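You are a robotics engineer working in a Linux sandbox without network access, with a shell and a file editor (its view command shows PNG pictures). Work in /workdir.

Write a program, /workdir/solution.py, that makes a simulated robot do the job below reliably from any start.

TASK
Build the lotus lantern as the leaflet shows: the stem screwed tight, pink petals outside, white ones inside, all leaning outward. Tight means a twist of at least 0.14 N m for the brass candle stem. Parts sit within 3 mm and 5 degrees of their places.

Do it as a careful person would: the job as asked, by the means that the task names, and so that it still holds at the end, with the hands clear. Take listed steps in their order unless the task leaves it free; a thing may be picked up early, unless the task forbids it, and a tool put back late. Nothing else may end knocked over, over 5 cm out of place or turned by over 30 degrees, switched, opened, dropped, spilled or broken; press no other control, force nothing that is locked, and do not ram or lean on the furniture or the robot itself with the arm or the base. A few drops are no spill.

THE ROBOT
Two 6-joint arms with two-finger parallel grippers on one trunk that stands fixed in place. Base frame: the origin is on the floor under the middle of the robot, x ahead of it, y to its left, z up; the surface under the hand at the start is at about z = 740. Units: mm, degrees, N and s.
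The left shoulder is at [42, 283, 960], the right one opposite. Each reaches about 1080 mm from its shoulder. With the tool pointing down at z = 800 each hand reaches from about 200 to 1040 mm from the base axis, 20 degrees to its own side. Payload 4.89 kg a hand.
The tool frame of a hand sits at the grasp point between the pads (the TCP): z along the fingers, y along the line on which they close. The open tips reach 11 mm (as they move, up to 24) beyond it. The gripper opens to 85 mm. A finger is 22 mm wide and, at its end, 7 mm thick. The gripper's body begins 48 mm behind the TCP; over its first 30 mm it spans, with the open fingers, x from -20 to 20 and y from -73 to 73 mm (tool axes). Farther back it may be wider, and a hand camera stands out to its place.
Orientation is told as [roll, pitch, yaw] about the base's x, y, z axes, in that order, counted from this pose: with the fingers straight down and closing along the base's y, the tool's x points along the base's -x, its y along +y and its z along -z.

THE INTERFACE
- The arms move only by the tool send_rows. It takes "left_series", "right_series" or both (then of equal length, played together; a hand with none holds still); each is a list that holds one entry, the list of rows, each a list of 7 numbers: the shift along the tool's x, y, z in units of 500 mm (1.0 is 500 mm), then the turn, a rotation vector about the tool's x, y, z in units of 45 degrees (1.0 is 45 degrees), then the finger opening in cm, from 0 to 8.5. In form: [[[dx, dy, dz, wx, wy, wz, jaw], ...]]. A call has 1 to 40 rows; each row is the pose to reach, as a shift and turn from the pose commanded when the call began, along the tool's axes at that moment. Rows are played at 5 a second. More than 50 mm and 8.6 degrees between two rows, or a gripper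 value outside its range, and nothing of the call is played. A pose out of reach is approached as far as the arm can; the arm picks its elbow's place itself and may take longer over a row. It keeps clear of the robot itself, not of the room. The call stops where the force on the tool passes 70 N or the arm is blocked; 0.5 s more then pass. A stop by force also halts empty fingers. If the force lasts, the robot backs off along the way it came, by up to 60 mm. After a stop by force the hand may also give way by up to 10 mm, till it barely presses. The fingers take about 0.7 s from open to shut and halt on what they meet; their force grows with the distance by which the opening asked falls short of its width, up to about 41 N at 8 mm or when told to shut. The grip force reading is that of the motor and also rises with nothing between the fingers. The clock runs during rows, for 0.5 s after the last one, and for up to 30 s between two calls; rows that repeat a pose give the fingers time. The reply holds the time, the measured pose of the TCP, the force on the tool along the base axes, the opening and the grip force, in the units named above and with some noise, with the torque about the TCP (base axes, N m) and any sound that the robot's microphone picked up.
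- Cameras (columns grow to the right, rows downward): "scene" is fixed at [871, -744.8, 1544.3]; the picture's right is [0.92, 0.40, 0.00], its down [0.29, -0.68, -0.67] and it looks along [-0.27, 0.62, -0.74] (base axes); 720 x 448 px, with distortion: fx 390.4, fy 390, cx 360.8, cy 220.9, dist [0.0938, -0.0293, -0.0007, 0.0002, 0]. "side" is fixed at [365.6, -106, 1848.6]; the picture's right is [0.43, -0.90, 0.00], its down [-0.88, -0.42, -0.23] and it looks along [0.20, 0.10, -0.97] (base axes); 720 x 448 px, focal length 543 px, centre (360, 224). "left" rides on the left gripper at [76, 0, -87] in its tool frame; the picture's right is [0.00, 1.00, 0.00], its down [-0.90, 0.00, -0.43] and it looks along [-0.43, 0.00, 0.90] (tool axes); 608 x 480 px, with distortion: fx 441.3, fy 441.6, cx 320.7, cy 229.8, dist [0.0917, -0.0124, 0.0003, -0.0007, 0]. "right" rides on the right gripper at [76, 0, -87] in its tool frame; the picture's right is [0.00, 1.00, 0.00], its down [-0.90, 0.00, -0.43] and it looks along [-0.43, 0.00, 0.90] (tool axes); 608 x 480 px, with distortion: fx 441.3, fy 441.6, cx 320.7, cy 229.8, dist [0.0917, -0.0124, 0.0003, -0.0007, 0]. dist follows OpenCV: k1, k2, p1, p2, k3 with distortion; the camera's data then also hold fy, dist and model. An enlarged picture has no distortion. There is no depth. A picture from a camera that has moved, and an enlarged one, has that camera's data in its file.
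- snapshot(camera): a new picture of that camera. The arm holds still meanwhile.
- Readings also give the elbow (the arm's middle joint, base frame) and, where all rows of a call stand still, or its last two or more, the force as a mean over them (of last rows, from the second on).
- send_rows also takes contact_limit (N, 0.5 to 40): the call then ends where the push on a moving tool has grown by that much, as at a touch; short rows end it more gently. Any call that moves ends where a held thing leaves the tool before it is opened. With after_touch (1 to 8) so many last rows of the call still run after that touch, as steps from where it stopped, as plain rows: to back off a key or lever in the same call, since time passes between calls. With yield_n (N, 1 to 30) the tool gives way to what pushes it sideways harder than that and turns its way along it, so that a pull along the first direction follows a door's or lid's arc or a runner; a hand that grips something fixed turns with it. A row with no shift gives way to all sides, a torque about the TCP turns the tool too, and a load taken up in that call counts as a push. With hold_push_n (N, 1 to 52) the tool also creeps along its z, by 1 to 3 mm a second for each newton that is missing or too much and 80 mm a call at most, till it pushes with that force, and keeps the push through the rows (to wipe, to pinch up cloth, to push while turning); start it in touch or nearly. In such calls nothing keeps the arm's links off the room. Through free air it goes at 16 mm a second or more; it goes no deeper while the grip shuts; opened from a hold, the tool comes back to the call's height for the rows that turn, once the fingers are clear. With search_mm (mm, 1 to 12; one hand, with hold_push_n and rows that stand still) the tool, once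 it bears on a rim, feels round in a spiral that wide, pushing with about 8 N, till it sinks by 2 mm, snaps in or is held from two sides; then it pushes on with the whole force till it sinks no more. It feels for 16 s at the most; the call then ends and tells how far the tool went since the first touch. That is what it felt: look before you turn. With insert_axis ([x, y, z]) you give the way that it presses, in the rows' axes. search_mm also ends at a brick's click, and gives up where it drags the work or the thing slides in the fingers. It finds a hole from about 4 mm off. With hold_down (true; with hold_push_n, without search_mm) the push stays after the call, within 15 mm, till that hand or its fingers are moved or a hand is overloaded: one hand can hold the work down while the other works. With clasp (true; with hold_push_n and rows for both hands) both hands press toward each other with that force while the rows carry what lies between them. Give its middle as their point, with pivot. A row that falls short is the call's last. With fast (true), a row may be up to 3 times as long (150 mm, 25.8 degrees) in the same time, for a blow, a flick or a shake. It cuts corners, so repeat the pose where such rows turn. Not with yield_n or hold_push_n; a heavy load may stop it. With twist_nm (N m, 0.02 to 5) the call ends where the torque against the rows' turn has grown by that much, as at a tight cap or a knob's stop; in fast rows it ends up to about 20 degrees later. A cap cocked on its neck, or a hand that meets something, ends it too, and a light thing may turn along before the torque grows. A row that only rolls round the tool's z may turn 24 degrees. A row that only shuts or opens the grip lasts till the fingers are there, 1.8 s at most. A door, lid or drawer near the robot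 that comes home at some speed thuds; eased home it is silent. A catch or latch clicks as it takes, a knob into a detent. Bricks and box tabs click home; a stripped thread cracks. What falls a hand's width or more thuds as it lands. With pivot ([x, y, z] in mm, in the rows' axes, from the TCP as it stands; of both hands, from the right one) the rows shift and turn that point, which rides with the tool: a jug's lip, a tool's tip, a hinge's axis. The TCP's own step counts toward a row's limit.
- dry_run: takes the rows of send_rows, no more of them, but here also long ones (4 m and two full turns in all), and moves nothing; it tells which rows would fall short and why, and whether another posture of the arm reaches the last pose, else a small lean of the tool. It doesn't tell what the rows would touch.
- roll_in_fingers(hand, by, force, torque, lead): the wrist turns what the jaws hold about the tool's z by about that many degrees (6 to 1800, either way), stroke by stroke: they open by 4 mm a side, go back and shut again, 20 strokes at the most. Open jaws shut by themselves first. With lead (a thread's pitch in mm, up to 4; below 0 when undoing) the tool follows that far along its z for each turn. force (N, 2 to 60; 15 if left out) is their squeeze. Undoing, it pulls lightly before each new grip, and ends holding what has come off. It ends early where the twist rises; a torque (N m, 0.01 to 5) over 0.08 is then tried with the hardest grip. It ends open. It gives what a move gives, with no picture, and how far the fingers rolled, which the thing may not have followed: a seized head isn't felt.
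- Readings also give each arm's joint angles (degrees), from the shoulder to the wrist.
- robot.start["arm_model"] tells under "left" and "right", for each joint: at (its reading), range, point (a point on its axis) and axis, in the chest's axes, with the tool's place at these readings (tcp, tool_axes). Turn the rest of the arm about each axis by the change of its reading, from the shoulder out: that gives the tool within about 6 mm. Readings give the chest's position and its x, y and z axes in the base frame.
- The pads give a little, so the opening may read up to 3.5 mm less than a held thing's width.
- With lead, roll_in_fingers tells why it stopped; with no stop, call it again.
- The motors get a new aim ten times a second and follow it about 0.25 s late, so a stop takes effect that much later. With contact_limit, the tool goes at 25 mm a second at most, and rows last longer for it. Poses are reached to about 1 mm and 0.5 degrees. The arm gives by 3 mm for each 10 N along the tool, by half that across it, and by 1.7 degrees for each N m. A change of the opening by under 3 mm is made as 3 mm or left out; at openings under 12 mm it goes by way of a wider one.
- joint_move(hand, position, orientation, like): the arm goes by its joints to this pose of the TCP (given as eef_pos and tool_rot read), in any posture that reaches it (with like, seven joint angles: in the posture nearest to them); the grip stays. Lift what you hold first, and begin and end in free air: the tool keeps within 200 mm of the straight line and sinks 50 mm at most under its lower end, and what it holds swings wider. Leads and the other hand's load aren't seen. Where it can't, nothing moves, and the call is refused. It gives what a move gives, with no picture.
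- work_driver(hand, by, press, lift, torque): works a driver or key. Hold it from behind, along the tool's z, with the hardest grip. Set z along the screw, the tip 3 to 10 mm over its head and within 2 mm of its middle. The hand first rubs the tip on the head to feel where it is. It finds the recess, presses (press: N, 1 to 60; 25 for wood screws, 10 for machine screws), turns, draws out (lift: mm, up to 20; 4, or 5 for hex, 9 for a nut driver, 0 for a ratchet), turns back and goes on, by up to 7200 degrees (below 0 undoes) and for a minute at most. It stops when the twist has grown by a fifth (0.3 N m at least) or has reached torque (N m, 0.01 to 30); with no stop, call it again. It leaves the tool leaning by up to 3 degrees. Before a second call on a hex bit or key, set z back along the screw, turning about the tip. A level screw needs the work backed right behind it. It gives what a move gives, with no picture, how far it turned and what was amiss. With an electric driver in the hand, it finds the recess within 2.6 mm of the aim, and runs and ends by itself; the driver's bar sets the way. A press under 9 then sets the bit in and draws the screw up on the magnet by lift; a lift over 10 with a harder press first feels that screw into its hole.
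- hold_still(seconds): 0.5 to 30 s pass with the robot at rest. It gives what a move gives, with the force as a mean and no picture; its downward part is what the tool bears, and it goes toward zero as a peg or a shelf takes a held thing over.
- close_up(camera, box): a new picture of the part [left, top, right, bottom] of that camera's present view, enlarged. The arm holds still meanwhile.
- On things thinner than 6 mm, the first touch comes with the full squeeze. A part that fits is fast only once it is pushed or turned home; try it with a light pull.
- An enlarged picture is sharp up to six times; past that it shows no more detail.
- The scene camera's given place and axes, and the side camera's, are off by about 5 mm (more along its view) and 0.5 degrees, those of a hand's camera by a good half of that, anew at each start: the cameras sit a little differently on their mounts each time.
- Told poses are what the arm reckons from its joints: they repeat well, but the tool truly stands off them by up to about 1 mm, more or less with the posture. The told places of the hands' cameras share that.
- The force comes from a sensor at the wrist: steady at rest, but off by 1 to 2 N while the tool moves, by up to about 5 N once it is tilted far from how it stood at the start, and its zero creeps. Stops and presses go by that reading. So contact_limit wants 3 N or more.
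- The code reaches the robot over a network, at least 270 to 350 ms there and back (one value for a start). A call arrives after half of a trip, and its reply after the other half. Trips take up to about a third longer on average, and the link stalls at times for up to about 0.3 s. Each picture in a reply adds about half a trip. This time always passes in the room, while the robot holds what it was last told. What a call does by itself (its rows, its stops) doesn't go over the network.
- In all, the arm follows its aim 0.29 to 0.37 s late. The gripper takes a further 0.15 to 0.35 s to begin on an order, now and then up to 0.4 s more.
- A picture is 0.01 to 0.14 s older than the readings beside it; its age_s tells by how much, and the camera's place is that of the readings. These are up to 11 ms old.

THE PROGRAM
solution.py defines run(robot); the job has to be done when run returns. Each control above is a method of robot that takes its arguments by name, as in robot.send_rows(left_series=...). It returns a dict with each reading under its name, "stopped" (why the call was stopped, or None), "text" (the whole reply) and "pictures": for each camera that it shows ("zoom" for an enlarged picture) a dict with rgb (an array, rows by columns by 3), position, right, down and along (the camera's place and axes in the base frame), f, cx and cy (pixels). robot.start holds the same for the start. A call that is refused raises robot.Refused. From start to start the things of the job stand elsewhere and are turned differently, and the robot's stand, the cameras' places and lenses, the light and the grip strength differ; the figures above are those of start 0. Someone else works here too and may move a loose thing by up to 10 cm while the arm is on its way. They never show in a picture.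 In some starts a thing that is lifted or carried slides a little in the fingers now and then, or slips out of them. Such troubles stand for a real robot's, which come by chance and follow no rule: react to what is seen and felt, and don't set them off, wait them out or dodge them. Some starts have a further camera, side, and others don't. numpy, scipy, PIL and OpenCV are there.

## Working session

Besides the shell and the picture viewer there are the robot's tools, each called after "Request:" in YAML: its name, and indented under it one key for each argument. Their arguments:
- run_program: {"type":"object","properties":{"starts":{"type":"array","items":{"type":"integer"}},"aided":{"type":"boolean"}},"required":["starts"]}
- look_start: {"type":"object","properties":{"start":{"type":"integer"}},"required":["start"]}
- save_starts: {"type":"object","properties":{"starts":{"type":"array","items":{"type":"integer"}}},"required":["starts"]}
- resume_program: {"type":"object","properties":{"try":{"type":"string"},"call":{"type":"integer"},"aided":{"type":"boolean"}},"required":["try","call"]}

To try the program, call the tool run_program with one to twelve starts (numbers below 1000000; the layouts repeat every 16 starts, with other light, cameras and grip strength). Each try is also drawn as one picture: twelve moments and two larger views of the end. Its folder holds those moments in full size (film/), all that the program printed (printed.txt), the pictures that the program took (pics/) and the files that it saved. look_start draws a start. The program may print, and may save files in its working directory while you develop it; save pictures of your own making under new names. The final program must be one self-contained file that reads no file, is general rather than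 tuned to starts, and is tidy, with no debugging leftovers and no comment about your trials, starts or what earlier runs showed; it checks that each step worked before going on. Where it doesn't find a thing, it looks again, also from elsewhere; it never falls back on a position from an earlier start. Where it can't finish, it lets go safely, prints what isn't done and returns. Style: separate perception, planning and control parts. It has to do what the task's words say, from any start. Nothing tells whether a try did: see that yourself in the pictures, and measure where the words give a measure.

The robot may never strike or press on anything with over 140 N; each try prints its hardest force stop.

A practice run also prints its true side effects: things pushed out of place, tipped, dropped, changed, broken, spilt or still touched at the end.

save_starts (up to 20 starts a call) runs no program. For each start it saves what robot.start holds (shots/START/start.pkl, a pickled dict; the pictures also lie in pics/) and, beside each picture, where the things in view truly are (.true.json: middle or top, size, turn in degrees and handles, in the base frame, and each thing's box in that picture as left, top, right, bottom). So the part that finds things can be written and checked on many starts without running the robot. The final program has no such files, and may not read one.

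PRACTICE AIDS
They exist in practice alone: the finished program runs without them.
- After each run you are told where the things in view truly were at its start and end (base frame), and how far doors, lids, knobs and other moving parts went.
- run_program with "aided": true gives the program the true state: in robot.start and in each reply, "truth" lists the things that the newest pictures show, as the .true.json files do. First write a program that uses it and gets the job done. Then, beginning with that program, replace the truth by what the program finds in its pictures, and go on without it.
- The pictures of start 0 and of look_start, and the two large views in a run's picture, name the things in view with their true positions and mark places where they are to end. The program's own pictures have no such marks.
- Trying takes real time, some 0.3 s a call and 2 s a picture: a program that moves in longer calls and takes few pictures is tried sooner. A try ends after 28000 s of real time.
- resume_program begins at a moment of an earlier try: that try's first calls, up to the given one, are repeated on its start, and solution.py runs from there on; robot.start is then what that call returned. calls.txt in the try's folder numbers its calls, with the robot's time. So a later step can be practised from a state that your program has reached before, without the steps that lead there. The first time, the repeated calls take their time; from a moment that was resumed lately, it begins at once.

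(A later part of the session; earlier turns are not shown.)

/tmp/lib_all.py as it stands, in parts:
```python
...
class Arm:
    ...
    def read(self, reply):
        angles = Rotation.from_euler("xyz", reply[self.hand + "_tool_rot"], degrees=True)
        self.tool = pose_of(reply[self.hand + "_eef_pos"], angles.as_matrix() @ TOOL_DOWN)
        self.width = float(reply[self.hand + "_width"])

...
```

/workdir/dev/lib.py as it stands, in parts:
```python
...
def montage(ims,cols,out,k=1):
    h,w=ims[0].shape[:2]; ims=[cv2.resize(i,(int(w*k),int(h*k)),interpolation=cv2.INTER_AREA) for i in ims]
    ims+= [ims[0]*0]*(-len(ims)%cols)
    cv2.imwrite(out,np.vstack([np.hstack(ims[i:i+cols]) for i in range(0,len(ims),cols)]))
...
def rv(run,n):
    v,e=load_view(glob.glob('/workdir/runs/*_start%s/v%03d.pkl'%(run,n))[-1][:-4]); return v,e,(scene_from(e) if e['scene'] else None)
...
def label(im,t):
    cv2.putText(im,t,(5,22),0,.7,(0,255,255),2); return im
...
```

Request:
run_program:
  starts: [108,109,110,111,112,113,114,115,116,117,118,119]

```text
start 108: the program ran to its end; ended at 937 s after 405 calls; force stops 0; side effects: none; picture: runs/027_start108/film.png
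truly, at the start (base frame, mm): lantern base middle [644.0, -9.0, 756.0], turned -6.0 degrees; amber glass liner middle [477.0, -26.0, 748.0], turned -78.0 degrees; tall tealight middle [508.0, 60.0, 750.0], turned 160.0 degrees; pink petal middle [436.0, 376.0, 742.0], turned 93.0 degrees; pink petal middle [400.0, 198.0, 742.0], turned -133.0 degrees; pink petal middle [738.0, 250.0, 742.0], turned -86.0 degrees; pink petal middle [632.0, 370.0, 742.0], turned -51.0 degrees; pink petal middle [629.0, 276.0, 752.0], turned 97.0 degrees; pink petal middle [644.0, 140.0, 752.0], turned 95.0 degrees; white petal middle [517.0, -463.0, 753.0], turned 168.0 degrees; white petal middle [428.0, -370.0, 746.0], turned -1.0 degrees; white petal middle [375.0, -377.0, 746.0], turned 0.0 degrees; white petal middle [777.0, -308.0, 746.0], turned 93.0 degrees; white petal middle [493.0, -120.0, 746.0], turned -161.0 degrees; white petal middle [590.0, -167.0, 746.0], turned 113.0 degrees; brass candle stem middle [413.0, -187.0, 758.0], turned 31.0 degrees
truly, at the end (base frame, mm): lantern base middle [644.0, -10.0, 756.0], turned -6.0 degrees; amber glass liner middle [644.0, -10.0, 802.0], turned -78.0 degrees; tall tealight middle [643.0, -10.0, 810.0], turned 160.0 degrees; pink petal middle [686.0, -103.0, 787.0], turned -156.0 degrees; pink petal middle [584.0, -92.0, 787.0], turned 144.0 degrees; pink petal middle [746.0, -20.0, 787.0], turned -96.0 degrees; pink petal middle [704.0, 73.0, 787.0], turned -36.0 degrees; pink petal middle [542.0, 1.0, 787.0], turned 84.0 degrees; pink petal middle [603.0, 84.0, 787.0], turned 24.0 degrees; white petal middle [650.0, 47.0, 798.0], turned -6.0 degrees; white petal middle [592.0, -33.0, 798.0], turned 114.0 degrees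; white petal middle [690.0, -43.0, 798.0], turned -126.0 degrees; white petal middle [696.0, 13.0, 798.0], turned -66.0 degrees; white petal middle [598.0, 24.0, 798.0], turned 54.0 degrees; white petal middle [638.0, -66.0, 798.0], turned 174.0 degrees; brass candle stem middle [644.0, -10.0, 782.0], turned 33.0 degrees
 937 The lantern is built.

start 109: the program ran to its end; ended at 939 s after 404 calls; force stops 0; side effects: none; picture: runs/027_start109/film.png
truly, at the start (base frame, mm): lantern base middle [561.0, -10.0, 756.0], turned -163.0 degrees; amber glass liner middle [311.0, 128.0, 748.0], turned -40.0 degrees; tall tealight middle [302.0, -142.0, 750.0], turned 42.0 degrees; pink petal middle [678.0, 337.0, 742.0], turned 47.0 degrees; pink petal middle [421.0, 270.0, 781.0], turned -90.0 degrees; pink petal middle [290.0, 218.0, 742.0], turned -150.0 degrees; pink petal middle [313.0, 314.0, 742.0], turned 157.0 degrees; pink petal middle [570.0, 322.0, 752.0], turned 73.0 degrees; pink petal middle [554.0, 188.0, 752.0], turned 123.0 degrees; white petal middle [415.0, 85.0, 746.0], turned -165.0 degrees; white petal middle [335.0, -298.0, 752.0], turned 72.0 degrees; white petal middle [311.0, -208.0, 746.0], turned 120.0 degrees; white petal middle [324.0, -5.0, 746.0], turned 160.0 degrees; white petal middle [505.0, -290.0, 792.0], turned -90.0 degrees; white petal middle [469.0, -480.0, 746.0], turned -138.0 degrees; brass candle stem middle [396.0, -8.0, 758.0], turned 28.0 degrees
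truly, at the end (base frame, mm): lantern base middle [561.0, -10.0, 756.0], turned -167.0 degrees; amber glass liner middle [561.0, -10.0, 802.0], turned -39.0 degrees; tall tealight middle [561.0, -10.0, 810.0], turned 42.0 degrees; pink petal middle [661.0, 12.0, 787.0], turned -77.0 degrees; pink petal middle [492.0, 65.0, 787.0], turned 43.0 degrees; pink petal middle [461.0, -32.0, 787.0], turned 103.0 degrees; pink petal middle [530.0, -108.0, 787.0], turned 163.0 degrees; pink petal middle [630.0, -85.0, 787.0], turned -137.0 degrees; pink petal middle [591.0, 87.0, 787.0], turned -17.0 degrees; white petal middle [506.0, 7.0, 798.0], turned 73.0 degrees; white petal middle [603.0, 29.0, 798.0], turned -47.0 degrees; white petal middle [519.0, -49.0, 798.0], turned 133.0 degrees; white petal middle [549.0, 46.0, 798.0], turned 13.0 degrees; white petal middle [573.0, -65.0, 798.0], turned -167.0 degrees; white petal middle [615.0, -27.0, 798.0], turned -107.0 degrees; brass candle stem middle [561.0, -10.0, 782.0], turned 28.0 degrees
 939 The lantern is built.

start 110: the program ran to its end; ended at 1038 s after 442 calls; force stops 0; side effects: none; picture: runs/027_start110/film.png
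truly, at the start (base frame, mm): lantern base middle [597.0, -15.0, 756.0], turned -90.0 degrees; amber glass liner middle [459.0, 70.0, 748.0], turned -59.0 degrees; tall tealight middle [544.0, 117.0, 750.0], turned 41.0 degrees; pink petal middle [521.0, 356.0, 781.0], turned -90.0 degrees; pink petal middle [409.0, 402.0, 742.0], turned 47.0 degrees; pink petal middle [392.0, 197.0, 742.0], turned 59.0 degrees; pink petal middle [635.0, 416.0, 742.0], turned -111.0 degrees; pink petal middle [683.0, 248.0, 752.0], turned 128.0 degrees; pink petal middle [683.0, 140.0, 742.0], turned 105.0 degrees; white petal middle [386.0, -360.0, 746.0], turned 116.0 degrees; white petal middle [703.0, -141.0, 746.0], turned 171.0 degrees; white petal middle [433.0, -495.0, 746.0], turned -103.0 degrees; white petal middle [402.0, -251.0, 746.0], turned 143.0 degrees; white petal middle [409.0, -155.0, 746.0], turned -155.0 degrees; white petal middle [777.0, -293.0, 746.0], turned 150.0 degrees; brass candle stem middle [412.0, -81.0, 758.0], turned 99.0 degrees
truly, at the end (base frame, mm): lantern base middle [597.0, -15.0, 756.0], turned -90.0 degrees; amber glass liner middle [597.0, -15.0, 802.0], turned -59.0 degrees; tall tealight middle [597.0, -15.0, 810.0], turned 42.0 degrees; pink petal middle [596.0, -117.0, 787.0], turned 180.0 degrees; pink petal middle [508.0, -66.0, 787.0], turned 120.0 degrees; pink petal middle [509.0, 36.0, 787.0], turned 60.0 degrees; pink petal middle [597.0, 87.0, 787.0], turned 0.0 degrees; pink petal middle [686.0, 35.0, 787.0], turned -60.0 degrees; pink petal middle [685.0, -66.0, 787.0], turned -120.0 degrees; white petal middle [568.0, -64.0, 798.0], turned 150.0 degrees; white petal middle [625.0, 34.0, 798.0], turned -30.0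 degrees; white petal middle [625.0, -64.0, 798.0], turned -150.0 degrees; white petal middle [540.0, -15.0, 798.0], turned 90.0 degrees; white petal middle [569.0, 34.0, 798.0], turned 30.0 degrees; white petal middle [654.0, -15.0, 798.0], turned -90.0 degrees; brass candle stem middle [597.0, -15.0, 782.0], turned 101.0 degrees
1037 The lantern is built.

start 111: the program ran to its end; ended at 1416 s after 625 calls; force stops 0; side effects: none; picture: runs/027_start111/film.png
truly, at the start (base frame, mm): lantern base middle [747.0, -115.0, 756.0], turned -90.0 degrees; amber glass liner middle [557.0, 196.0, 748.0], turned -130.0 degrees; tall tealight middle [539.0, -19.0, 750.0], turned -179.0 degrees; pink petal middle [681.0, 261.0, 752.0], turned 166.0 degrees; pink petal middle [562.0, 302.0, 742.0], turned 11.0 degrees; pink petal middle [635.0, 34.0, 742.0], turned -110.0 degrees; pink petal middle [895.0, 25.0, 742.0], turned 112.0 degrees; pink petal middle [807.0, 240.0, 752.0], turned 97.0 degrees; pink petal middle [745.0, 26.0, 742.0], turned -93.0 degrees; white petal middle [868.0, -141.0, 746.0], turned -57.0 degrees; white petal middle [889.0, -324.0, 746.0], turned 28.0 degrees; white petal middle [636.0, -208.0, 746.0], turned -173.0 degrees; white petal middle [541.0, -282.0, 746.0], turned 50.0 degrees; white petal middle [590.0, -462.0, 752.0], turned 81.0 degrees; white petal middle [773.0, -580.0, 746.0], turned 8.0 degrees; brass candle stem middle [606.0, -112.0, 758.0], turned 101.0 degrees
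truly, at the end (base frame, mm): lantern base middle [747.0, -115.0, 756.0], turned -91.0 degrees; amber glass liner middle [747.0, -115.0, 802.0], turned -130.0 degrees; tall tealight middle [747.0, -115.0, 810.0], turned -179.0 degrees; pink petal middle [745.0, -217.0, 787.0], turned 179.0 degrees; pink petal middle [659.0, -63.0, 787.0], turned 59.0 degrees; pink petal middle [657.0, -164.0, 787.0], turned 119.0 degrees; pink petal middle [834.0, -168.0, 787.0], turned -121.0 degrees; pink petal middle [836.0, -66.0, 787.0], turned -61.0 degrees; pink petal middle [749.0, -13.0, 787.0], turned -1.0 degrees; white petal middle [803.0, -116.0, 798.0], turned -91.0 degrees; white petal middle [776.0, -66.0, 798.0], turned -31.0 degrees; white petal middle [718.0, -164.0, 798.0], turned 149.0 degrees; white petal middle [774.0, -165.0, 798.0], turned -151.0 degrees; white petal middle [690.0, -114.0, 798.0], turned 89.0 degrees; white petal middle [719.0, -66.0, 798.0], turned 29.0 degrees; brass candle stem middle [747.0, -115.0, 782.0], turned 102.0 degrees
 339 Setback: the pink petal left the left hand.
 734 Setback: the pink petal left the right hand.
1126 Setback: the white petal left the right hand.
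1264 Setback: the white petal left the right hand.
1416 The lantern is built.

start 112: the program ran to its end; ended at 1167 s after 498 calls; force stops 0; side effects: none; picture: runs/027_start112/film.png
truly, at the start (base frame, mm): lantern base middle [703.0, -14.0, 756.0], turned 96.0 degrees; amber glass liner middle [779.0, 142.0, 748.0], turned 57.0 degrees; tall tealight middle [456.0, -327.0, 750.0], turned -15.0 degrees; pink petal middle [661.0, 338.0, 752.0], turned 120.0 degrees; pink petal middle [821.0, 291.0, 742.0], turned -153.0 degrees; pink petal middle [445.0, 22.0, 742.0], turned -72.0 degrees; pink petal middle [466.0, 183.0, 742.0], turned -22.0 degrees; pink petal middle [449.0, 302.0, 742.0], turned 119.0 degrees; pink petal middle [547.0, 342.0, 752.0], turned 118.0 degrees; white petal middle [537.0, 11.0, 746.0], turned -92.0 degrees; white petal middle [467.0, -433.0, 746.0], turned 84.0 degrees; white petal middle [577.0, -534.0, 746.0], turned 105.0 degrees; white petal middle [767.0, -272.0, 746.0], turned 170.0 degrees; white petal middle [514.0, -105.0, 746.0], turned 7.0 degrees; white petal middle [653.0, -176.0, 746.0], turned 152.0 degrees; brass candle stem middle [451.0, -251.0, 758.0], turned -130.0 degrees
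truly, at the end (base frame, mm): lantern base middle [702.0, -15.0, 756.0], turned 96.0 degrees; amber glass liner middle [702.0, -14.0, 802.0], turned 84.0 degrees; tall tealight middle [702.0, -15.0, 810.0], turned -10.0 degrees; pink petal middle [785.0, 45.0, 787.0], turned -54.0 degrees; pink petal middle [795.0, -57.0, 787.0], turned -114.0 degrees; pink petal middle [619.0, -74.0, 787.0], turned 126.0 degrees; pink petal middle [712.0, -116.0, 787.0], turned -174.0 degrees; pink petal middle [609.0, 27.0, 787.0], turned 66.0 degrees; pink petal middle [693.0, 87.0, 787.0], turned 6.0 degrees; white petal middle [669.0, 32.0, 798.0], turned 36.0 degrees; white petal middle [646.0, -20.0, 798.0], turned 96.0 degrees; white petal middle [726.0, 37.0, 798.0], turned -24.0 degrees; white petal middle [759.0, -9.0, 798.0], turned -84.0 degrees; white petal middle [736.0, -61.0, 798.0], turned -144.0 degrees; white petal middle [679.0, -66.0, 798.0], turned 156.0 degrees; brass candle stem middle [702.0, -15.0, 782.0], turned -128.0 degrees
 195 Setback: the fingers shut to 43 mm on the liner.
 349 Setback: the white petal left the left hand.
1167 The lantern is built.

start 113: the program ran to its end; ended at 955 s after 426 calls; force stops 0; side effects: none; picture: runs/027_start113/film.png
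truly, at the start (base frame, mm): lantern base middle [667.0, -20.0, 756.0], turned 39.0 degrees; amber glass liner middle [761.0, 152.0, 748.0], turned -31.0 degrees; tall tealight middle [490.0, 14.0, 750.0], turned 20.0 degrees; pink petal middle [571.0, 356.0, 781.0], turned -90.0 degrees; pink petal middle [459.0, 183.0, 742.0], turned 166.0 degrees; pink petal middle [571.0, 184.0, 781.0], turned -90.0 degrees; pink petal middle [688.0, 419.0, 742.0], turned 54.0 degrees; pink petal middle [468.0, 352.0, 742.0], turned 117.0 degrees; pink petal middle [805.0, 365.0, 742.0], turned -53.0 degrees; white petal middle [666.0, -467.0, 746.0], turned -174.0 degrees; white petal middle [465.0, -248.0, 746.0], turned 162.0 degrees; white petal middle [519.0, -455.0, 746.0], turned 98.0 degrees; white petal middle [451.0, -345.0, 746.0], turned 71.0 degrees; white petal middle [467.0, -49.0, 746.0], turned 90.0 degrees; white petal middle [756.0, -367.0, 746.0], turned -136.0 degrees; brass candle stem middle [487.0, -133.0, 758.0], turned 154.0 degrees
truly, at the end (base frame, mm): lantern base middle [666.0, -21.0, 756.0], turned 37.0 degrees; amber glass liner middle [666.0, -21.0, 802.0], turned -31.0 degrees; tall tealight middle [667.0, -21.0, 810.0], turned 20.0 degrees; pink petal middle [653.0, 81.0, 787.0], turned 7.0 degrees; pink petal middle [585.0, -83.0, 787.0], turned 127.0 degrees; pink petal middle [679.0, -122.0, 787.0], turned -173.0 degrees; pink petal middle [747.0, 41.0, 787.0], turned -53.0 degrees; pink petal middle [572.0, 19.0, 787.0], turned 67.0 degrees; pink petal middle [760.0, -60.0, 787.0], turned -113.0 degrees; white petal middle [688.0, 32.0, 798.0], turned -23.0 degrees; white petal middle [701.0, -66.0, 798.0], turned -143.0 degrees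; white petal middle [644.0, -73.0, 798.0], turned 157.0 degrees; white petal middle [610.0, -28.0, 798.0], turned 97.0 degrees; white petal middle [632.0, 25.0, 798.0], turned 37.0 degrees; white petal middle [722.0, -14.0, 798.0], turned -83.0 degrees; brass candle stem middle [666.0, -21.0, 782.0], turned 154.0 degrees
 955 The lantern is built.

start 114: the program ran to its end; ended at 1078 s after 469 calls; force stops 0; side effects: none; picture: runs/027_start114/film.png
truly, at the start (base frame, mm): lantern base middle [764.0, -13.0, 756.0], turned -89.0 degrees; amber glass liner middle [543.0, 60.0, 748.0], turned 171.0 degrees; tall tealight middle [601.0, -38.0, 750.0], turned 111.0 degrees; pink petal middle [623.0, 377.0, 752.0], turned -157.0 degrees; pink petal middle [727.0, 279.0, 752.0], turned 75.0 degrees; pink petal middle [607.0, 198.0, 781.0], turned -91.0 degrees; pink petal middle [864.0, 396.0, 742.0], turned 30.0 degrees; pink petal middle [498.0, 186.0, 742.0], turned -138.0 degrees; pink petal middle [796.0, 142.0, 742.0], turned 130.0 degrees; white petal middle [873.0, -243.0, 746.0], turned 2.0 degrees; white petal middle [547.0, -261.0, 754.0], turned 113.0 degrees; white petal middle [464.0, -80.0, 745.0], turned -116.0 degrees; white petal middle [811.0, -121.0, 755.0], turned -154.0 degrees; white petal middle [638.0, -161.0, 752.0], turned -17.0 degrees; white petal middle [684.0, -467.0, 746.0], turned -134.0 degrees; brass candle stem middle [461.0, -332.0, 758.0], turned -156.0 degrees
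truly, at the end (base frame, mm): lantern base middle [764.0, -13.0, 756.0], turned -90.0 degrees; amber glass liner middle [764.0, -13.0, 802.0], turned -168.0 degrees; tall tealight middle [763.0, -14.0, 810.0], turned 111.0 degrees; pink petal middle [763.0, -115.0, 787.0], turned 180.0 degrees; pink petal middle [764.0, 89.0, 787.0], turned 0.0 degrees; pink petal middle [675.0, -64.0, 787.0], turned 120.0 degrees; pink petal middle [853.0, 37.0, 787.0], turned -60.0 degrees; pink petal middle [676.0, 38.0, 787.0], turned 60.0 degrees; pink petal middle [852.0, -65.0, 787.0], turned -120.0 degrees; white petal middle [793.0, 36.0, 798.0], turned -30.0 degrees; white petal middle [707.0, -13.0, 798.0], turned 90.0 degrees; white petal middle [736.0, 36.0, 798.0], turned 30.0 degrees; white petal middle [792.0, -63.0, 798.0], turned -150.0 degrees; white petal middle [821.0, -13.0, 798.0], turned -90.0 degrees; white petal middle [735.0, -62.0, 798.0], turned 150.0 degrees; brass candle stem middle [764.0, -13.0, 782.0], turned -156.0 degrees
 217 Setback: the liner left the left hand.
1077 The lantern is built.

start 115: the program ran to its end; ended at 1171 s after 501 calls; force stops 0; side effects: none; picture: runs/027_start115/film.png
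truly, at the start (base frame, mm): lantern base middle [647.0, -65.0, 756.0], turned -90.0 degrees; amber glass liner middle [484.0, -10.0, 748.0], turned 127.0 degrees; tall tealight middle [555.0, 64.0, 750.0], turned -69.0 degrees; pink petal middle [571.0, 306.0, 781.0], turned -90.0 degrees; pink petal middle [463.0, 338.0, 742.0], turned 123.0 degrees; pink petal middle [536.0, 230.0, 752.0], turned -62.0 degrees; pink petal middle [774.0, 349.0, 742.0], turned -7.0 degrees; pink petal middle [781.0, 249.0, 742.0], turned 180.0 degrees; pink petal middle [699.0, 125.0, 752.0], turned 28.0 degrees; white petal middle [472.0, -100.0, 746.0], turned 97.0 degrees; white petal middle [440.0, -181.0, 746.0], turned -92.0 degrees; white petal middle [544.0, -539.0, 746.0], turned -94.0 degrees; white petal middle [498.0, -272.0, 746.0], turned -107.0 degrees; white petal middle [762.0, -362.0, 792.0], turned -86.0 degrees; white petal middle [643.0, -232.0, 751.0], turned -27.0 degrees; brass candle stem middle [510.0, -393.0, 758.0], turned 23.0 degrees
truly, at the end (base frame, mm): lantern base middle [647.0, -65.0, 756.0], turned -93.0 degrees; amber glass liner middle [646.0, -65.0, 802.0], turned 127.0 degrees; tall tealight middle [645.0, -64.0, 810.0], turned -68.0 degrees; pink petal middle [643.0, -167.0, 787.0], turned 177.0 degrees; pink petal middle [560.0, -10.0, 787.0], turned 57.0 degrees; pink petal middle [556.0, -112.0, 787.0], turned 117.0 degrees; pink petal middle [737.0, -18.0, 787.0], turned -63.0 degrees; pink petal middle [733.0, -119.0, 787.0], turned -123.0 degrees; pink petal middle [652.0, 37.0, 787.0], turned -3.0 degrees; white petal middle [620.0, -14.0, 798.0], turned 27.0 degrees; white petal middle [590.0, -63.0, 798.0], turned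 87.0 degrees; white petal middle [677.0, -17.0, 798.0], turned -33.0 degrees; white petal middle [616.0, -113.0, 798.0], turned 147.0 degrees; white petal middle [673.0, -115.0, 798.0], turned -153.0 degrees; white petal middle [704.0, -67.0, 798.0], turned -93.0 degrees; brass candle stem middle [647.0, -65.0, 782.0], turned 24.0 degrees
 933 Setback: the petal can't go in as it is held.
1170 The lantern is built.

start 116: the program ran to its end; ended at 1057 s after 442 calls; force stops 0; side effects: none; picture: runs/027_start116/film.png
truly, at the start (base frame, mm): lantern base middle [547.0, -115.0, 756.0], turned -90.0 degrees; amber glass liner middle [328.0, 65.0, 748.0], turned 98.0 degrees; tall tealight middle [536.0, -249.0, 750.0], turned 5.0 degrees; pink petal middle [356.0, 178.0, 742.0], turned -106.0 degrees; pink petal middle [640.0, 72.0, 742.0], turned -3.0 degrees; pink petal middle [471.0, 84.0, 781.0], turned -90.0 degrees; pink petal middle [523.0, 262.0, 753.0], turned 138.0 degrees; pink petal middle [359.0, 294.0, 742.0], turned -10.0 degrees; pink petal middle [370.0, -108.0, 742.0], turned -81.0 degrees; white petal middle [398.0, -535.0, 746.0], turned 54.0 degrees; white petal middle [352.0, -411.0, 746.0], turned 8.0 degrees; white petal middle [311.0, -196.0, 745.0], turned -118.0 degrees; white petal middle [443.0, -240.0, 746.0], turned -94.0 degrees; white petal middle [687.0, -466.0, 746.0], turned -4.0 degrees; white petal middle [365.0, -308.0, 746.0], turned -85.0 degrees; brass candle stem middle [410.0, -10.0, 758.0], turned 100.0 degrees
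truly, at the end (base frame, mm): lantern base middle [547.0, -115.0, 756.0], turned -90.0 degrees; amber glass liner middle [546.0, -115.0, 802.0], turned 97.0 degrees; tall tealight middle [547.0, -115.0, 810.0], turned 6.0 degrees; pink petal middle [458.0, -166.0, 787.0], turned 120.0 degrees; pink petal middle [635.0, -64.0, 787.0], turned -60.0 degrees; pink petal middle [547.0, -217.0, 787.0], turned 180.0 degrees; pink petal middle [635.0, -166.0, 787.0], turned -120.0 degrees; pink petal middle [547.0, -13.0, 787.0], turned 0.0 degrees; pink petal middle [458.0, -64.0, 787.0], turned 60.0 degrees; white petal middle [518.0, -164.0, 798.0], turned 150.0 degrees; white petal middle [575.0, -164.0, 798.0], turned -150.0 degrees; white petal middle [490.0, -115.0, 798.0], turned 90.0 degrees; white petal middle [518.0, -66.0, 798.0], turned 30.0 degrees; white petal middle [603.0, -115.0, 798.0], turned -90.0 degrees; white petal middle [575.0, -66.0, 798.0], turned -30.0 degrees; brass candle stem middle [547.0, -115.0, 782.0], turned 103.0 degrees
1057 The lantern is built.

start 117: the program ran to its end; ended at 1074 s after 470 calls; force stops 0; side effects: none; picture: runs/027_start117/film.png
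truly, at the start (base frame, mm): lantern base middle [596.0, -89.0, 756.0], turned -90.0 degrees; amber glass liner middle [425.0, 10.0, 748.0], turned -35.0 degrees; tall tealight middle [321.0, -198.0, 750.0], turned -9.0 degrees; pink petal middle [656.0, 91.0, 742.0], turned 3.0 degrees; pink petal middle [417.0, 289.0, 744.0], turned -54.0 degrees; pink petal middle [709.0, 299.0, 742.0], turned -49.0 degrees; pink petal middle [531.0, 278.0, 752.0], turned 138.0 degrees; pink petal middle [332.0, -23.0, 742.0], turned 15.0 degrees; pink petal middle [371.0, 128.0, 742.0], turned -175.0 degrees; white petal middle [572.0, -238.0, 746.0], turned -151.0 degrees; white petal middle [357.0, -301.0, 746.0], turned -109.0 degrees; white petal middle [450.0, -464.0, 792.0], turned -90.0 degrees; white petal middle [692.0, -382.0, 746.0], turned 120.0 degrees; white petal middle [365.0, -477.0, 746.0], turned 35.0 degrees; white petal middle [353.0, -384.0, 746.0], turned -4.0 degrees; brass candle stem middle [443.0, -152.0, 758.0], turned 41.0 degrees
truly, at the end (base frame, mm): lantern base middle [596.0, -88.0, 756.0], turned -93.0 degrees; amber glass liner middle [596.0, -89.0, 802.0], turned -33.0 degrees; tall tealight middle [596.0, -88.0, 810.0], turned -9.0 degrees; pink petal middle [687.0, -42.0, 787.0], turned -63.0 degrees; pink petal middle [590.0, -190.0, 787.0], turned 177.0 degrees; pink petal middle [682.0, -144.0, 787.0], turned -123.0 degrees; pink petal middle [601.0, 14.0, 787.0], turned -3.0 degrees; pink petal middle [510.0, -33.0, 787.0], turned 57.0 degrees; pink petal middle [505.0, -134.0, 787.0], turned 117.0 degrees; white petal middle [570.0, -38.0, 798.0], turned 27.0 degrees; white petal middle [539.0, -86.0, 798.0], turned 87.0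 degrees; white petal middle [622.0, -139.0, 798.0], turned -153.0 degrees; white petal middle [627.0, -41.0, 798.0], turned -33.0 degrees; white petal middle [565.0, -136.0, 798.0], turned 147.0 degrees; white petal middle [653.0, -91.0, 798.0], turned -93.0 degrees; brass candle stem middle [596.0, -88.0, 782.0], turned 41.0 degrees
 203 Setback: the fingers shut to 43 mm on the liner.
1074 The lantern is built.

start 118: the program ran to its end; ended at 1013 s after 431 calls; force stops 0; side effects: none; picture: runs/027_start118/film.png
truly, at the start (base frame, mm): lantern base middle [556.0, -104.0, 756.0], turned 99.0 degrees; amber glass liner middle [392.0, -7.0, 748.0], turned 107.0 degrees; tall tealight middle [383.0, -97.0, 750.0], turned 8.0 degrees; pink petal middle [573.0, 324.0, 752.0], turned -161.0 degrees; pink petal middle [410.0, 327.0, 752.0], turned -133.0 degrees; pink petal middle [402.0, 138.0, 752.0], turned -69.0 degrees; pink petal middle [360.0, 231.0, 742.0], turned -101.0 degrees; pink petal middle [717.0, 259.0, 742.0], turned 26.0 degrees; pink petal middle [632.0, 55.0, 742.0], turned -40.0 degrees; white petal middle [543.0, 57.0, 746.0], turned 13.0 degrees; white petal middle [327.0, -358.0, 746.0], turned 89.0 degrees; white petal middle [578.0, -502.0, 746.0], turned -93.0 degrees; white petal middle [321.0, -308.0, 746.0], turned -25.0 degrees; white petal middle [384.0, -489.0, 746.0], turned -148.0 degrees; white petal middle [389.0, -343.0, 746.0], turned 177.0 degrees; brass candle stem middle [387.0, -178.0, 758.0], turned 80.0 degrees
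truly, at the end (base frame, mm): lantern base middle [556.0, -104.0, 756.0], turned 96.0 degrees; amber glass liner middle [556.0, -104.0, 802.0], turned 107.0 degrees; tall tealight middle [556.0, -104.0, 810.0], turned 8.0 degrees; pink petal middle [546.0, -2.0, 787.0], turned 6.0 degrees; pink petal middle [566.0, -206.0, 787.0], turned -174.0 degrees; pink petal middle [463.0, -62.0, 787.0], turned 66.0 degrees; pink petal middle [473.0, -164.0, 787.0], turned 126.0 degrees; pink petal middle [649.0, -146.0, 787.0], turned -114.0 degrees; pink petal middle [639.0, -45.0, 787.0], turned -54.0 degrees; white petal middle [523.0, -58.0, 798.0], turned 36.0 degrees; white petal middle [580.0, -52.0, 798.0], turned -24.0 degrees; white petal middle [613.0, -98.0, 798.0], turned -84.0 degrees; white petal middle [589.0, -150.0, 798.0], turned -144.0 degrees; white petal middle [533.0, -156.0, 798.0], turned 156.0 degrees; white petal middle [499.0, -110.0, 798.0], turned 96.0 degrees; brass candle stem middle [556.0, -104.0, 782.0], turned 78.0 degrees
1013 The lantern is built.

start 119: the program ran to its end; ended at 1158 s after 521 calls; force stops 0; side effects: none; picture: runs/027_start119/film.png
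truly, at the start (base frame, mm): lantern base middle [547.0, 35.0, 756.0], turned -90.0 degrees; amber glass liner middle [415.0, 103.0, 748.0], turned 93.0 degrees; tall tealight middle [354.0, 37.0, 750.0], turned -100.0 degrees; pink petal middle [527.0, 457.0, 742.0], turned 79.0 degrees; pink petal middle [365.0, 317.0, 742.0], turned -43.0 degrees; pink petal middle [506.0, 192.0, 752.0], turned -44.0 degrees; pink petal middle [674.0, 434.0, 742.0], turned -19.0 degrees; pink petal middle [649.0, 295.0, 742.0], turned 157.0 degrees; pink petal middle [627.0, 193.0, 742.0], turned -179.0 degrees; white petal middle [537.0, -420.0, 746.0], turned -122.0 degrees; white petal middle [316.0, -133.0, 746.0], turned 176.0 degrees; white petal middle [364.0, -155.0, 746.0], turned -102.0 degrees; white petal middle [363.0, -298.0, 746.0], turned 153.0 degrees; white petal middle [338.0, -233.0, 746.0], turned 113.0 degrees; white petal middle [632.0, -128.0, 746.0], turned -1.0 degrees; brass candle stem middle [392.0, -58.0, 758.0], turned -6.0 degrees
truly, at the end (base frame, mm): lantern base middle [547.0, 35.0, 756.0], turned -92.0 degrees; amber glass liner middle [547.0, 35.0, 802.0], turned 93.0 degrees; tall tealight middle [548.0, 34.0, 810.0], turned -100.0 degrees; pink petal middle [543.0, -67.0, 787.0], turned 178.0 degrees; pink petal middle [457.0, -13.0, 787.0], turned 118.0 degrees; pink petal middle [551.0, 137.0, 787.0], turned -2.0 degrees; pink petal middle [637.0, 82.0, 787.0], turned -62.0 degrees; pink petal middle [460.0, 89.0, 787.0], turned 58.0 degrees; pink petal middle [633.0, -19.0, 787.0], turned -122.0 degrees; white petal middle [604.0, 32.0, 798.0], turned -92.0 degrees; white petal middle [490.0, 37.0, 798.0], turned 88.0 degrees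; white petal middle [577.0, 83.0, 798.0], turned -32.0 degrees; white petal middle [574.0, -15.0, 798.0], turned -152.0 degrees; white petal middle [517.0, -14.0, 798.0], turned 148.0 degrees; white petal middle [520.0, 85.0, 798.0], turned 28.0 degrees; brass candle stem middle [547.0, 35.0, 782.0], turned -9.0 degrees
1158 The lantern is built.
```

```bash
cd /workdir && for s in 112 117 114; do echo == $s; grep -B9 -A8 "liner\.\|liner left" runs/027_start$s/log.txt | grep -v "found [pw]" | cut -c1-170; done; echo; grep -h -A4 "JOB liner" runs/02[67]_start*/log.txt | grep "grasp\|reach\|touch" | awk '{printf "%s | ", $0} /grasp/{print ""}' | cut -c1-170
```

```text
== 112
 168   !! the twist at the wrist rose to the torque asked for []
 168   roll 38.0 the twist at the wrist rose to the torque asked for [702.7 -14.4 807.4] 12.1
 172   grasp right 54.7 19.5
 173   !! stopped in row 4 (right hand): the torque grew by the amount asked; the commanded pose is now the measured one []
 177   base v15 0.99 171 [-0.4  0.1 -0.1] [ 0.  0. -0.]
 177   seated v15 ('stem', 0) 0.83 [-0.  -0.1  0.5] [-0.2 -0.5  0. ]
 177 JOB liner [779. 142. 749.] 0.85 left rim 0.0 in c-1 -> ('liner', 0) None cpu 8
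 184   loose v16 ('0.83', '[0.8 0.5 0. ] [ 0.  0. -0.]')
 194   reach [ 0.1 -0.8 -0.2] tips 8.5
Setback: the fingers shut to 43 mm on the liner.
 221   base v26 0.90 983 [ 0.1  0.1 -0. ] [ 0. -0.  0.]
 246   round v30 [779.7 142.5 748.7] 4
 246 SURVEY v30 base [702.1 -14.2] -24.5 leaflet True racks 2 t0.96 p0.65 p0.65 p0.64 p0.60 p0.57 p0.55 w0.70 w0.67 w0.66 w0.63 w0.63 w0.61 l0.71
      found tealight [ 455.6 -326.9  751. ] -0 -0 0.96
== 117
 178   !! the twist at the wrist rose to the torque asked for []
 178   roll 39.0 the twist at the wrist rose to the torque asked for [595.8 -88.3 808. ] 8.9
 182   grasp right 54.8 44.3
 183   !! stopped in row 4 (right hand): the torque grew by the amount asked; the commanded pose is now the measured one []
 187   base v19 0.99 173 [-0.6 -0.3  0. ] [ 0.  -0.  -2.6]
 187   seated v19 ('stem', 0) 0.81 [0.  0.  0.3] [ 0.  -0.4 -0. ]
 187 JOB liner [425.   9. 748.] 0.92 left rim 0.0 in c-0 -> ('liner', 0) None cpu 8
 194   loose v20 ('0.81', '[0.5 0.7 0. ] [-0. -0. -0.]')
 201   reach [ 0.4 -0.4  0.5] tips 7.5
Setback: the fingers shut to 43 mm on the liner.
 227   base v30 0.92 897 [-0.1 -0.2  0.5] [ 0.  0. -0.]
 251   round v34 [442.6 -85.8 749.4] 4
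 251 SURVEY v34 base [595.9 -88.2] -32.9 leaflet True racks 2 t0.99 p0.64 p0.62 p0.60 p0.57 p0.57 w0.80 w0.66 w0.66 w0.64 w0.63 w0.61 p0.69 l0.74
      found tealight [ 320.8 -198.2  750.1] 0 0 0.99
== 114
 193   grasp right 54.3 27.0
 195   !! stopped in row 4 (right hand): the torque grew by the amount asked; the commanded pose is now the measured one []
 198   base v19 0.99 171 [-0.1 -0.4 -0.2] [-0.   0.  -1.7]
 198   seated v19 ('stem', 0) 0.84 [ 0.   0.1 -0.3] [-0.  -0.6  0. ]
 198 JOB liner [544.  60. 749.] 0.92 left rim 0.0 in c-0 -> ('liner', 0) None cpu 10
 206   loose v20 ('0.76', '[-1.6  0.9 -0.1] [-0. -0. -0.]')
 213   reach [ 0.1 -0.6 -0.3] tips 8.9
 214   grasp left 46.9 10.6
 217   !! stopped in row 5 (left hand): the held thing left the tool; the commanded pose is now the measured one []
Setback: the liner left the left hand.
 240   base v30 0.72 727 [ 0.7  0.  -0.6] [ 0.  -0.  -0.1]
 266   round v34 [542.7  55.9 748.1] 4
 302   round v38 [456.3 -77.5 741.9] 4
 302 SURVEY v38 base [764.2 -12.6] -30.3 leaflet True racks 2 t0.77 p0.60 p0.58 p0.57 p0.57 p0.57 p0.50 w0.69 w0.64 w0.61 w0.60 w0.50 l0.73 w0.62
      found tealight [601.6 -38.1 747.8] 0 0 0.77

 193   reach [ 0.1 -0.   0.1] tips 8.5 |  195   grasp left 46.4 10.5 | 
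 275   reach [ 0.5  0.4 -0.1] tips 9.5 |  277   grasp left 46.4 10.2 | 
 235   reach [-0.3 -0.6 -0.1] tips 8.5 |  236   grasp left 46.8 10.3 | 
 214   reach [ 0.1  0.4 -0.3] tips 9.0 |  216   grasp right 46.7 12.2 | 
 192   reach [ 0.1 -0.3 -0.3] tips 8.8 |  193   grasp left 46.7 11.5 | 
 220   reach [ 0.3 -0.2 -0.2] tips 8.8 |  221   grasp left 46.8 10.7 | 
 182   reach [-0.4  0.6  0.3] tips 6.6 |  184   grasp right 46.8 9.3 | 
 218   reach [-0.2  0.6 -0. ] tips 9.1 |  220   grasp left 46.7 8.5 | 
 193   reach [-0.3 -0.6 -0.5] tips 10.1 |  195   grasp left 46.8 10.8 | 
 202   reach [0.1 0.2 0.2] tips 8.6 |  204   grasp left 46.7 10.4 | 
 197   reach [-0.3  0.3 -0.2] tips 7.7 |  200   grasp left 46.7 16.4 | 
 317   reach [-0.3  0.   0.1] tips 8.3 |  318   grasp left 46.9 12.2 | 
 239   reach [-1.   0.  -0.4] tips 9.7 |  240   grasp right 46.4 15.6 | 
 186   reach [0.1 0.  0.1] tips 7.5 |  188   grasp right 46.8 6.3 | 
 191   reach [-0.4  0.2  0.1] tips 8.5 |  193   grasp left 46.9 12.6 | 
 184   reach [-0.2 -0.3 -0.4] tips 9.1 |  186   grasp left 46.8 11.0 | 
 189   reach [-0.3 -0.   0.2] tips 8.8 |  191   grasp left 46.8 8.9 | 
 194   reach [ 0.1 -0.8 -0.2] tips 8.5 |  270   reach [-0.4  0.2 -0.3] tips 9.4 |  272   grasp left 46.7 6.9 | 
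 221   reach [ 0.3 -0.2  0.1] tips 7.9 |  223   grasp left 46.8 16.2 | 
 213   reach [ 0.1 -0.6 -0.3] tips 8.9 |  214   grasp left 46.9 10.6 | 
 313   reach [-0.  -0.1 -0.1] tips 8.2 |  315   grasp left 46.9 13.5 | 
 180   reach [-0.  -0.2 -0.5] tips 8.5 |  181   grasp right 46.8 11.4 | 
 198   reach [ 0.2  0.2 -0.3] tips 8.9 |  199   grasp left 46.4 9.6 | 
 201   reach [ 0.4 -0.4  0.5] tips 7.5 |  274   reach [-0.2  0.5  0.4] tips 9.2 |  276   grasp right 46.8 17.4 | 
 208   reach [-0.1 -0.1  0. ] tips 8.6 |  210   grasp right 46.6 14.4 | 
 236   reach [-0.  -0.6 -0.4] tips 8.7 |  238   grasp left 46.7 14.5 | 
```

```bash
cd /workdir && export OMP_NUM_THREADS=1 && grep -n "" runs/027_start112/calls.txt | sed -n '52,72p' | cut -c1-200; sed -n '/JOB liner/,/JOB tea/p' runs/027_start112/log.txt | grep -v "found [pw]" | cut -c1-150; cat > /tmp/a.py <<'E'
exec(open('/workdir/dev/lib.py').read())
ims=[]
for s,n in [(112,16),(112,27),(112,28),(112,31),(114,20),(117,20)]:
    v,e,sc=rv(s,n)
    ims.append(label(cv2.resize(v.rgb[:,:,::-1],(608,480)).copy(),'%d %d'%(s,n)))
montage(ims,3,'/tmp/m.png',0.8)
E
python3 /tmp/a.py
```

```text
52:52 186.8 s send_rows
53:53 189.1 s send_rows
54:54 193.6 s send_rows
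55:55 195.2 s send_rows
56:56 197.4 s send_rows
57:57 200.7 s send_rows
58:58 203.9 s send_rows
59:59 204.2 s snapshot
60:60 204.7 s snapshot
61:61 207.1 s send_rows
62:62 207.4 s snapshot
63:63 207.9 s snapshot
64:64 210.3 s send_rows
65:65 210.6 s snapshot
66:66 211.1 s snapshot
67:67 213.5 s send_rows
68:68 213.8 s snapshot
69:69 214.3 s snapshot
70:70 216.8 s send_rows
71:71 217.2 s snapshot
72:72 217.7 s snapshot
 177 JOB liner [779. 142. 749.] 0.85 left rim 0.0 in c-1 -> ('liner', 0) None cpu 8
 184   loose v16 ('0.83', '[0.8 0.5 0. ] [ 0.  0. -0.]')
 194   reach [ 0.1 -0.8 -0.2] tips 8.5
Setback: the fingers shut to 43 mm on the liner.
 221   base v26 0.90 983 [ 0.1  0.1 -0. ] [ 0. -0.  0.]
 246   round v30 [779.7 142.5 748.7] 4
 246 SURVEY v30 base [702.1 -14.2] -24.5 leaflet True racks 2 t0.96 p0.65 p0.65 p0.64 p0.60 p0.57 p0.55 w0.70 w0.67 w0.66 w0.63 w0.63 w0.61 l0.71
      found tealight [ 455.6 -326.9  751. ] -0 -0 0.96
      found liner [831.8 126.7 749.4] 0 0 0.71
 246 JOB liner [832. 127. 749.] 0.71 left rim 0.0 in c3 -> ('liner', 0) None cpu 26
 264   loose v31 ('0.79', '[ 0.2 -0.5 -0.1] [ 0.  0. -0.]')
 270   reach [-0.4  0.2 -0.3] tips 9.4
 272   grasp left 46.7 6.9
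 276   rings v32 0.79 [-0.3  0.4  1.1] [0.8 1.3 0. ]
 276   base v32 0.98 134 [ 0.2 -0.2  0.1] [ 0.  0. -0.]
 286   press [0.4 0.7 3.4] -> [ 0.4  0.2 -5.2] True [0.3, -0.5, 0.8]
 289   base v33 0.99 173 [ 0.   0.2 -0.1] [0. 0. 0.]
 289   seated v33 ('liner', 0) 0.78 [ 0.9  0.2 -0.4] [0.4 0.2 0. ]
 289 JOB tealight [ 456. -327.  751.] 0.96 right rim 0.0 in c-1 -> ('tealight', 0) None cpu 26
```

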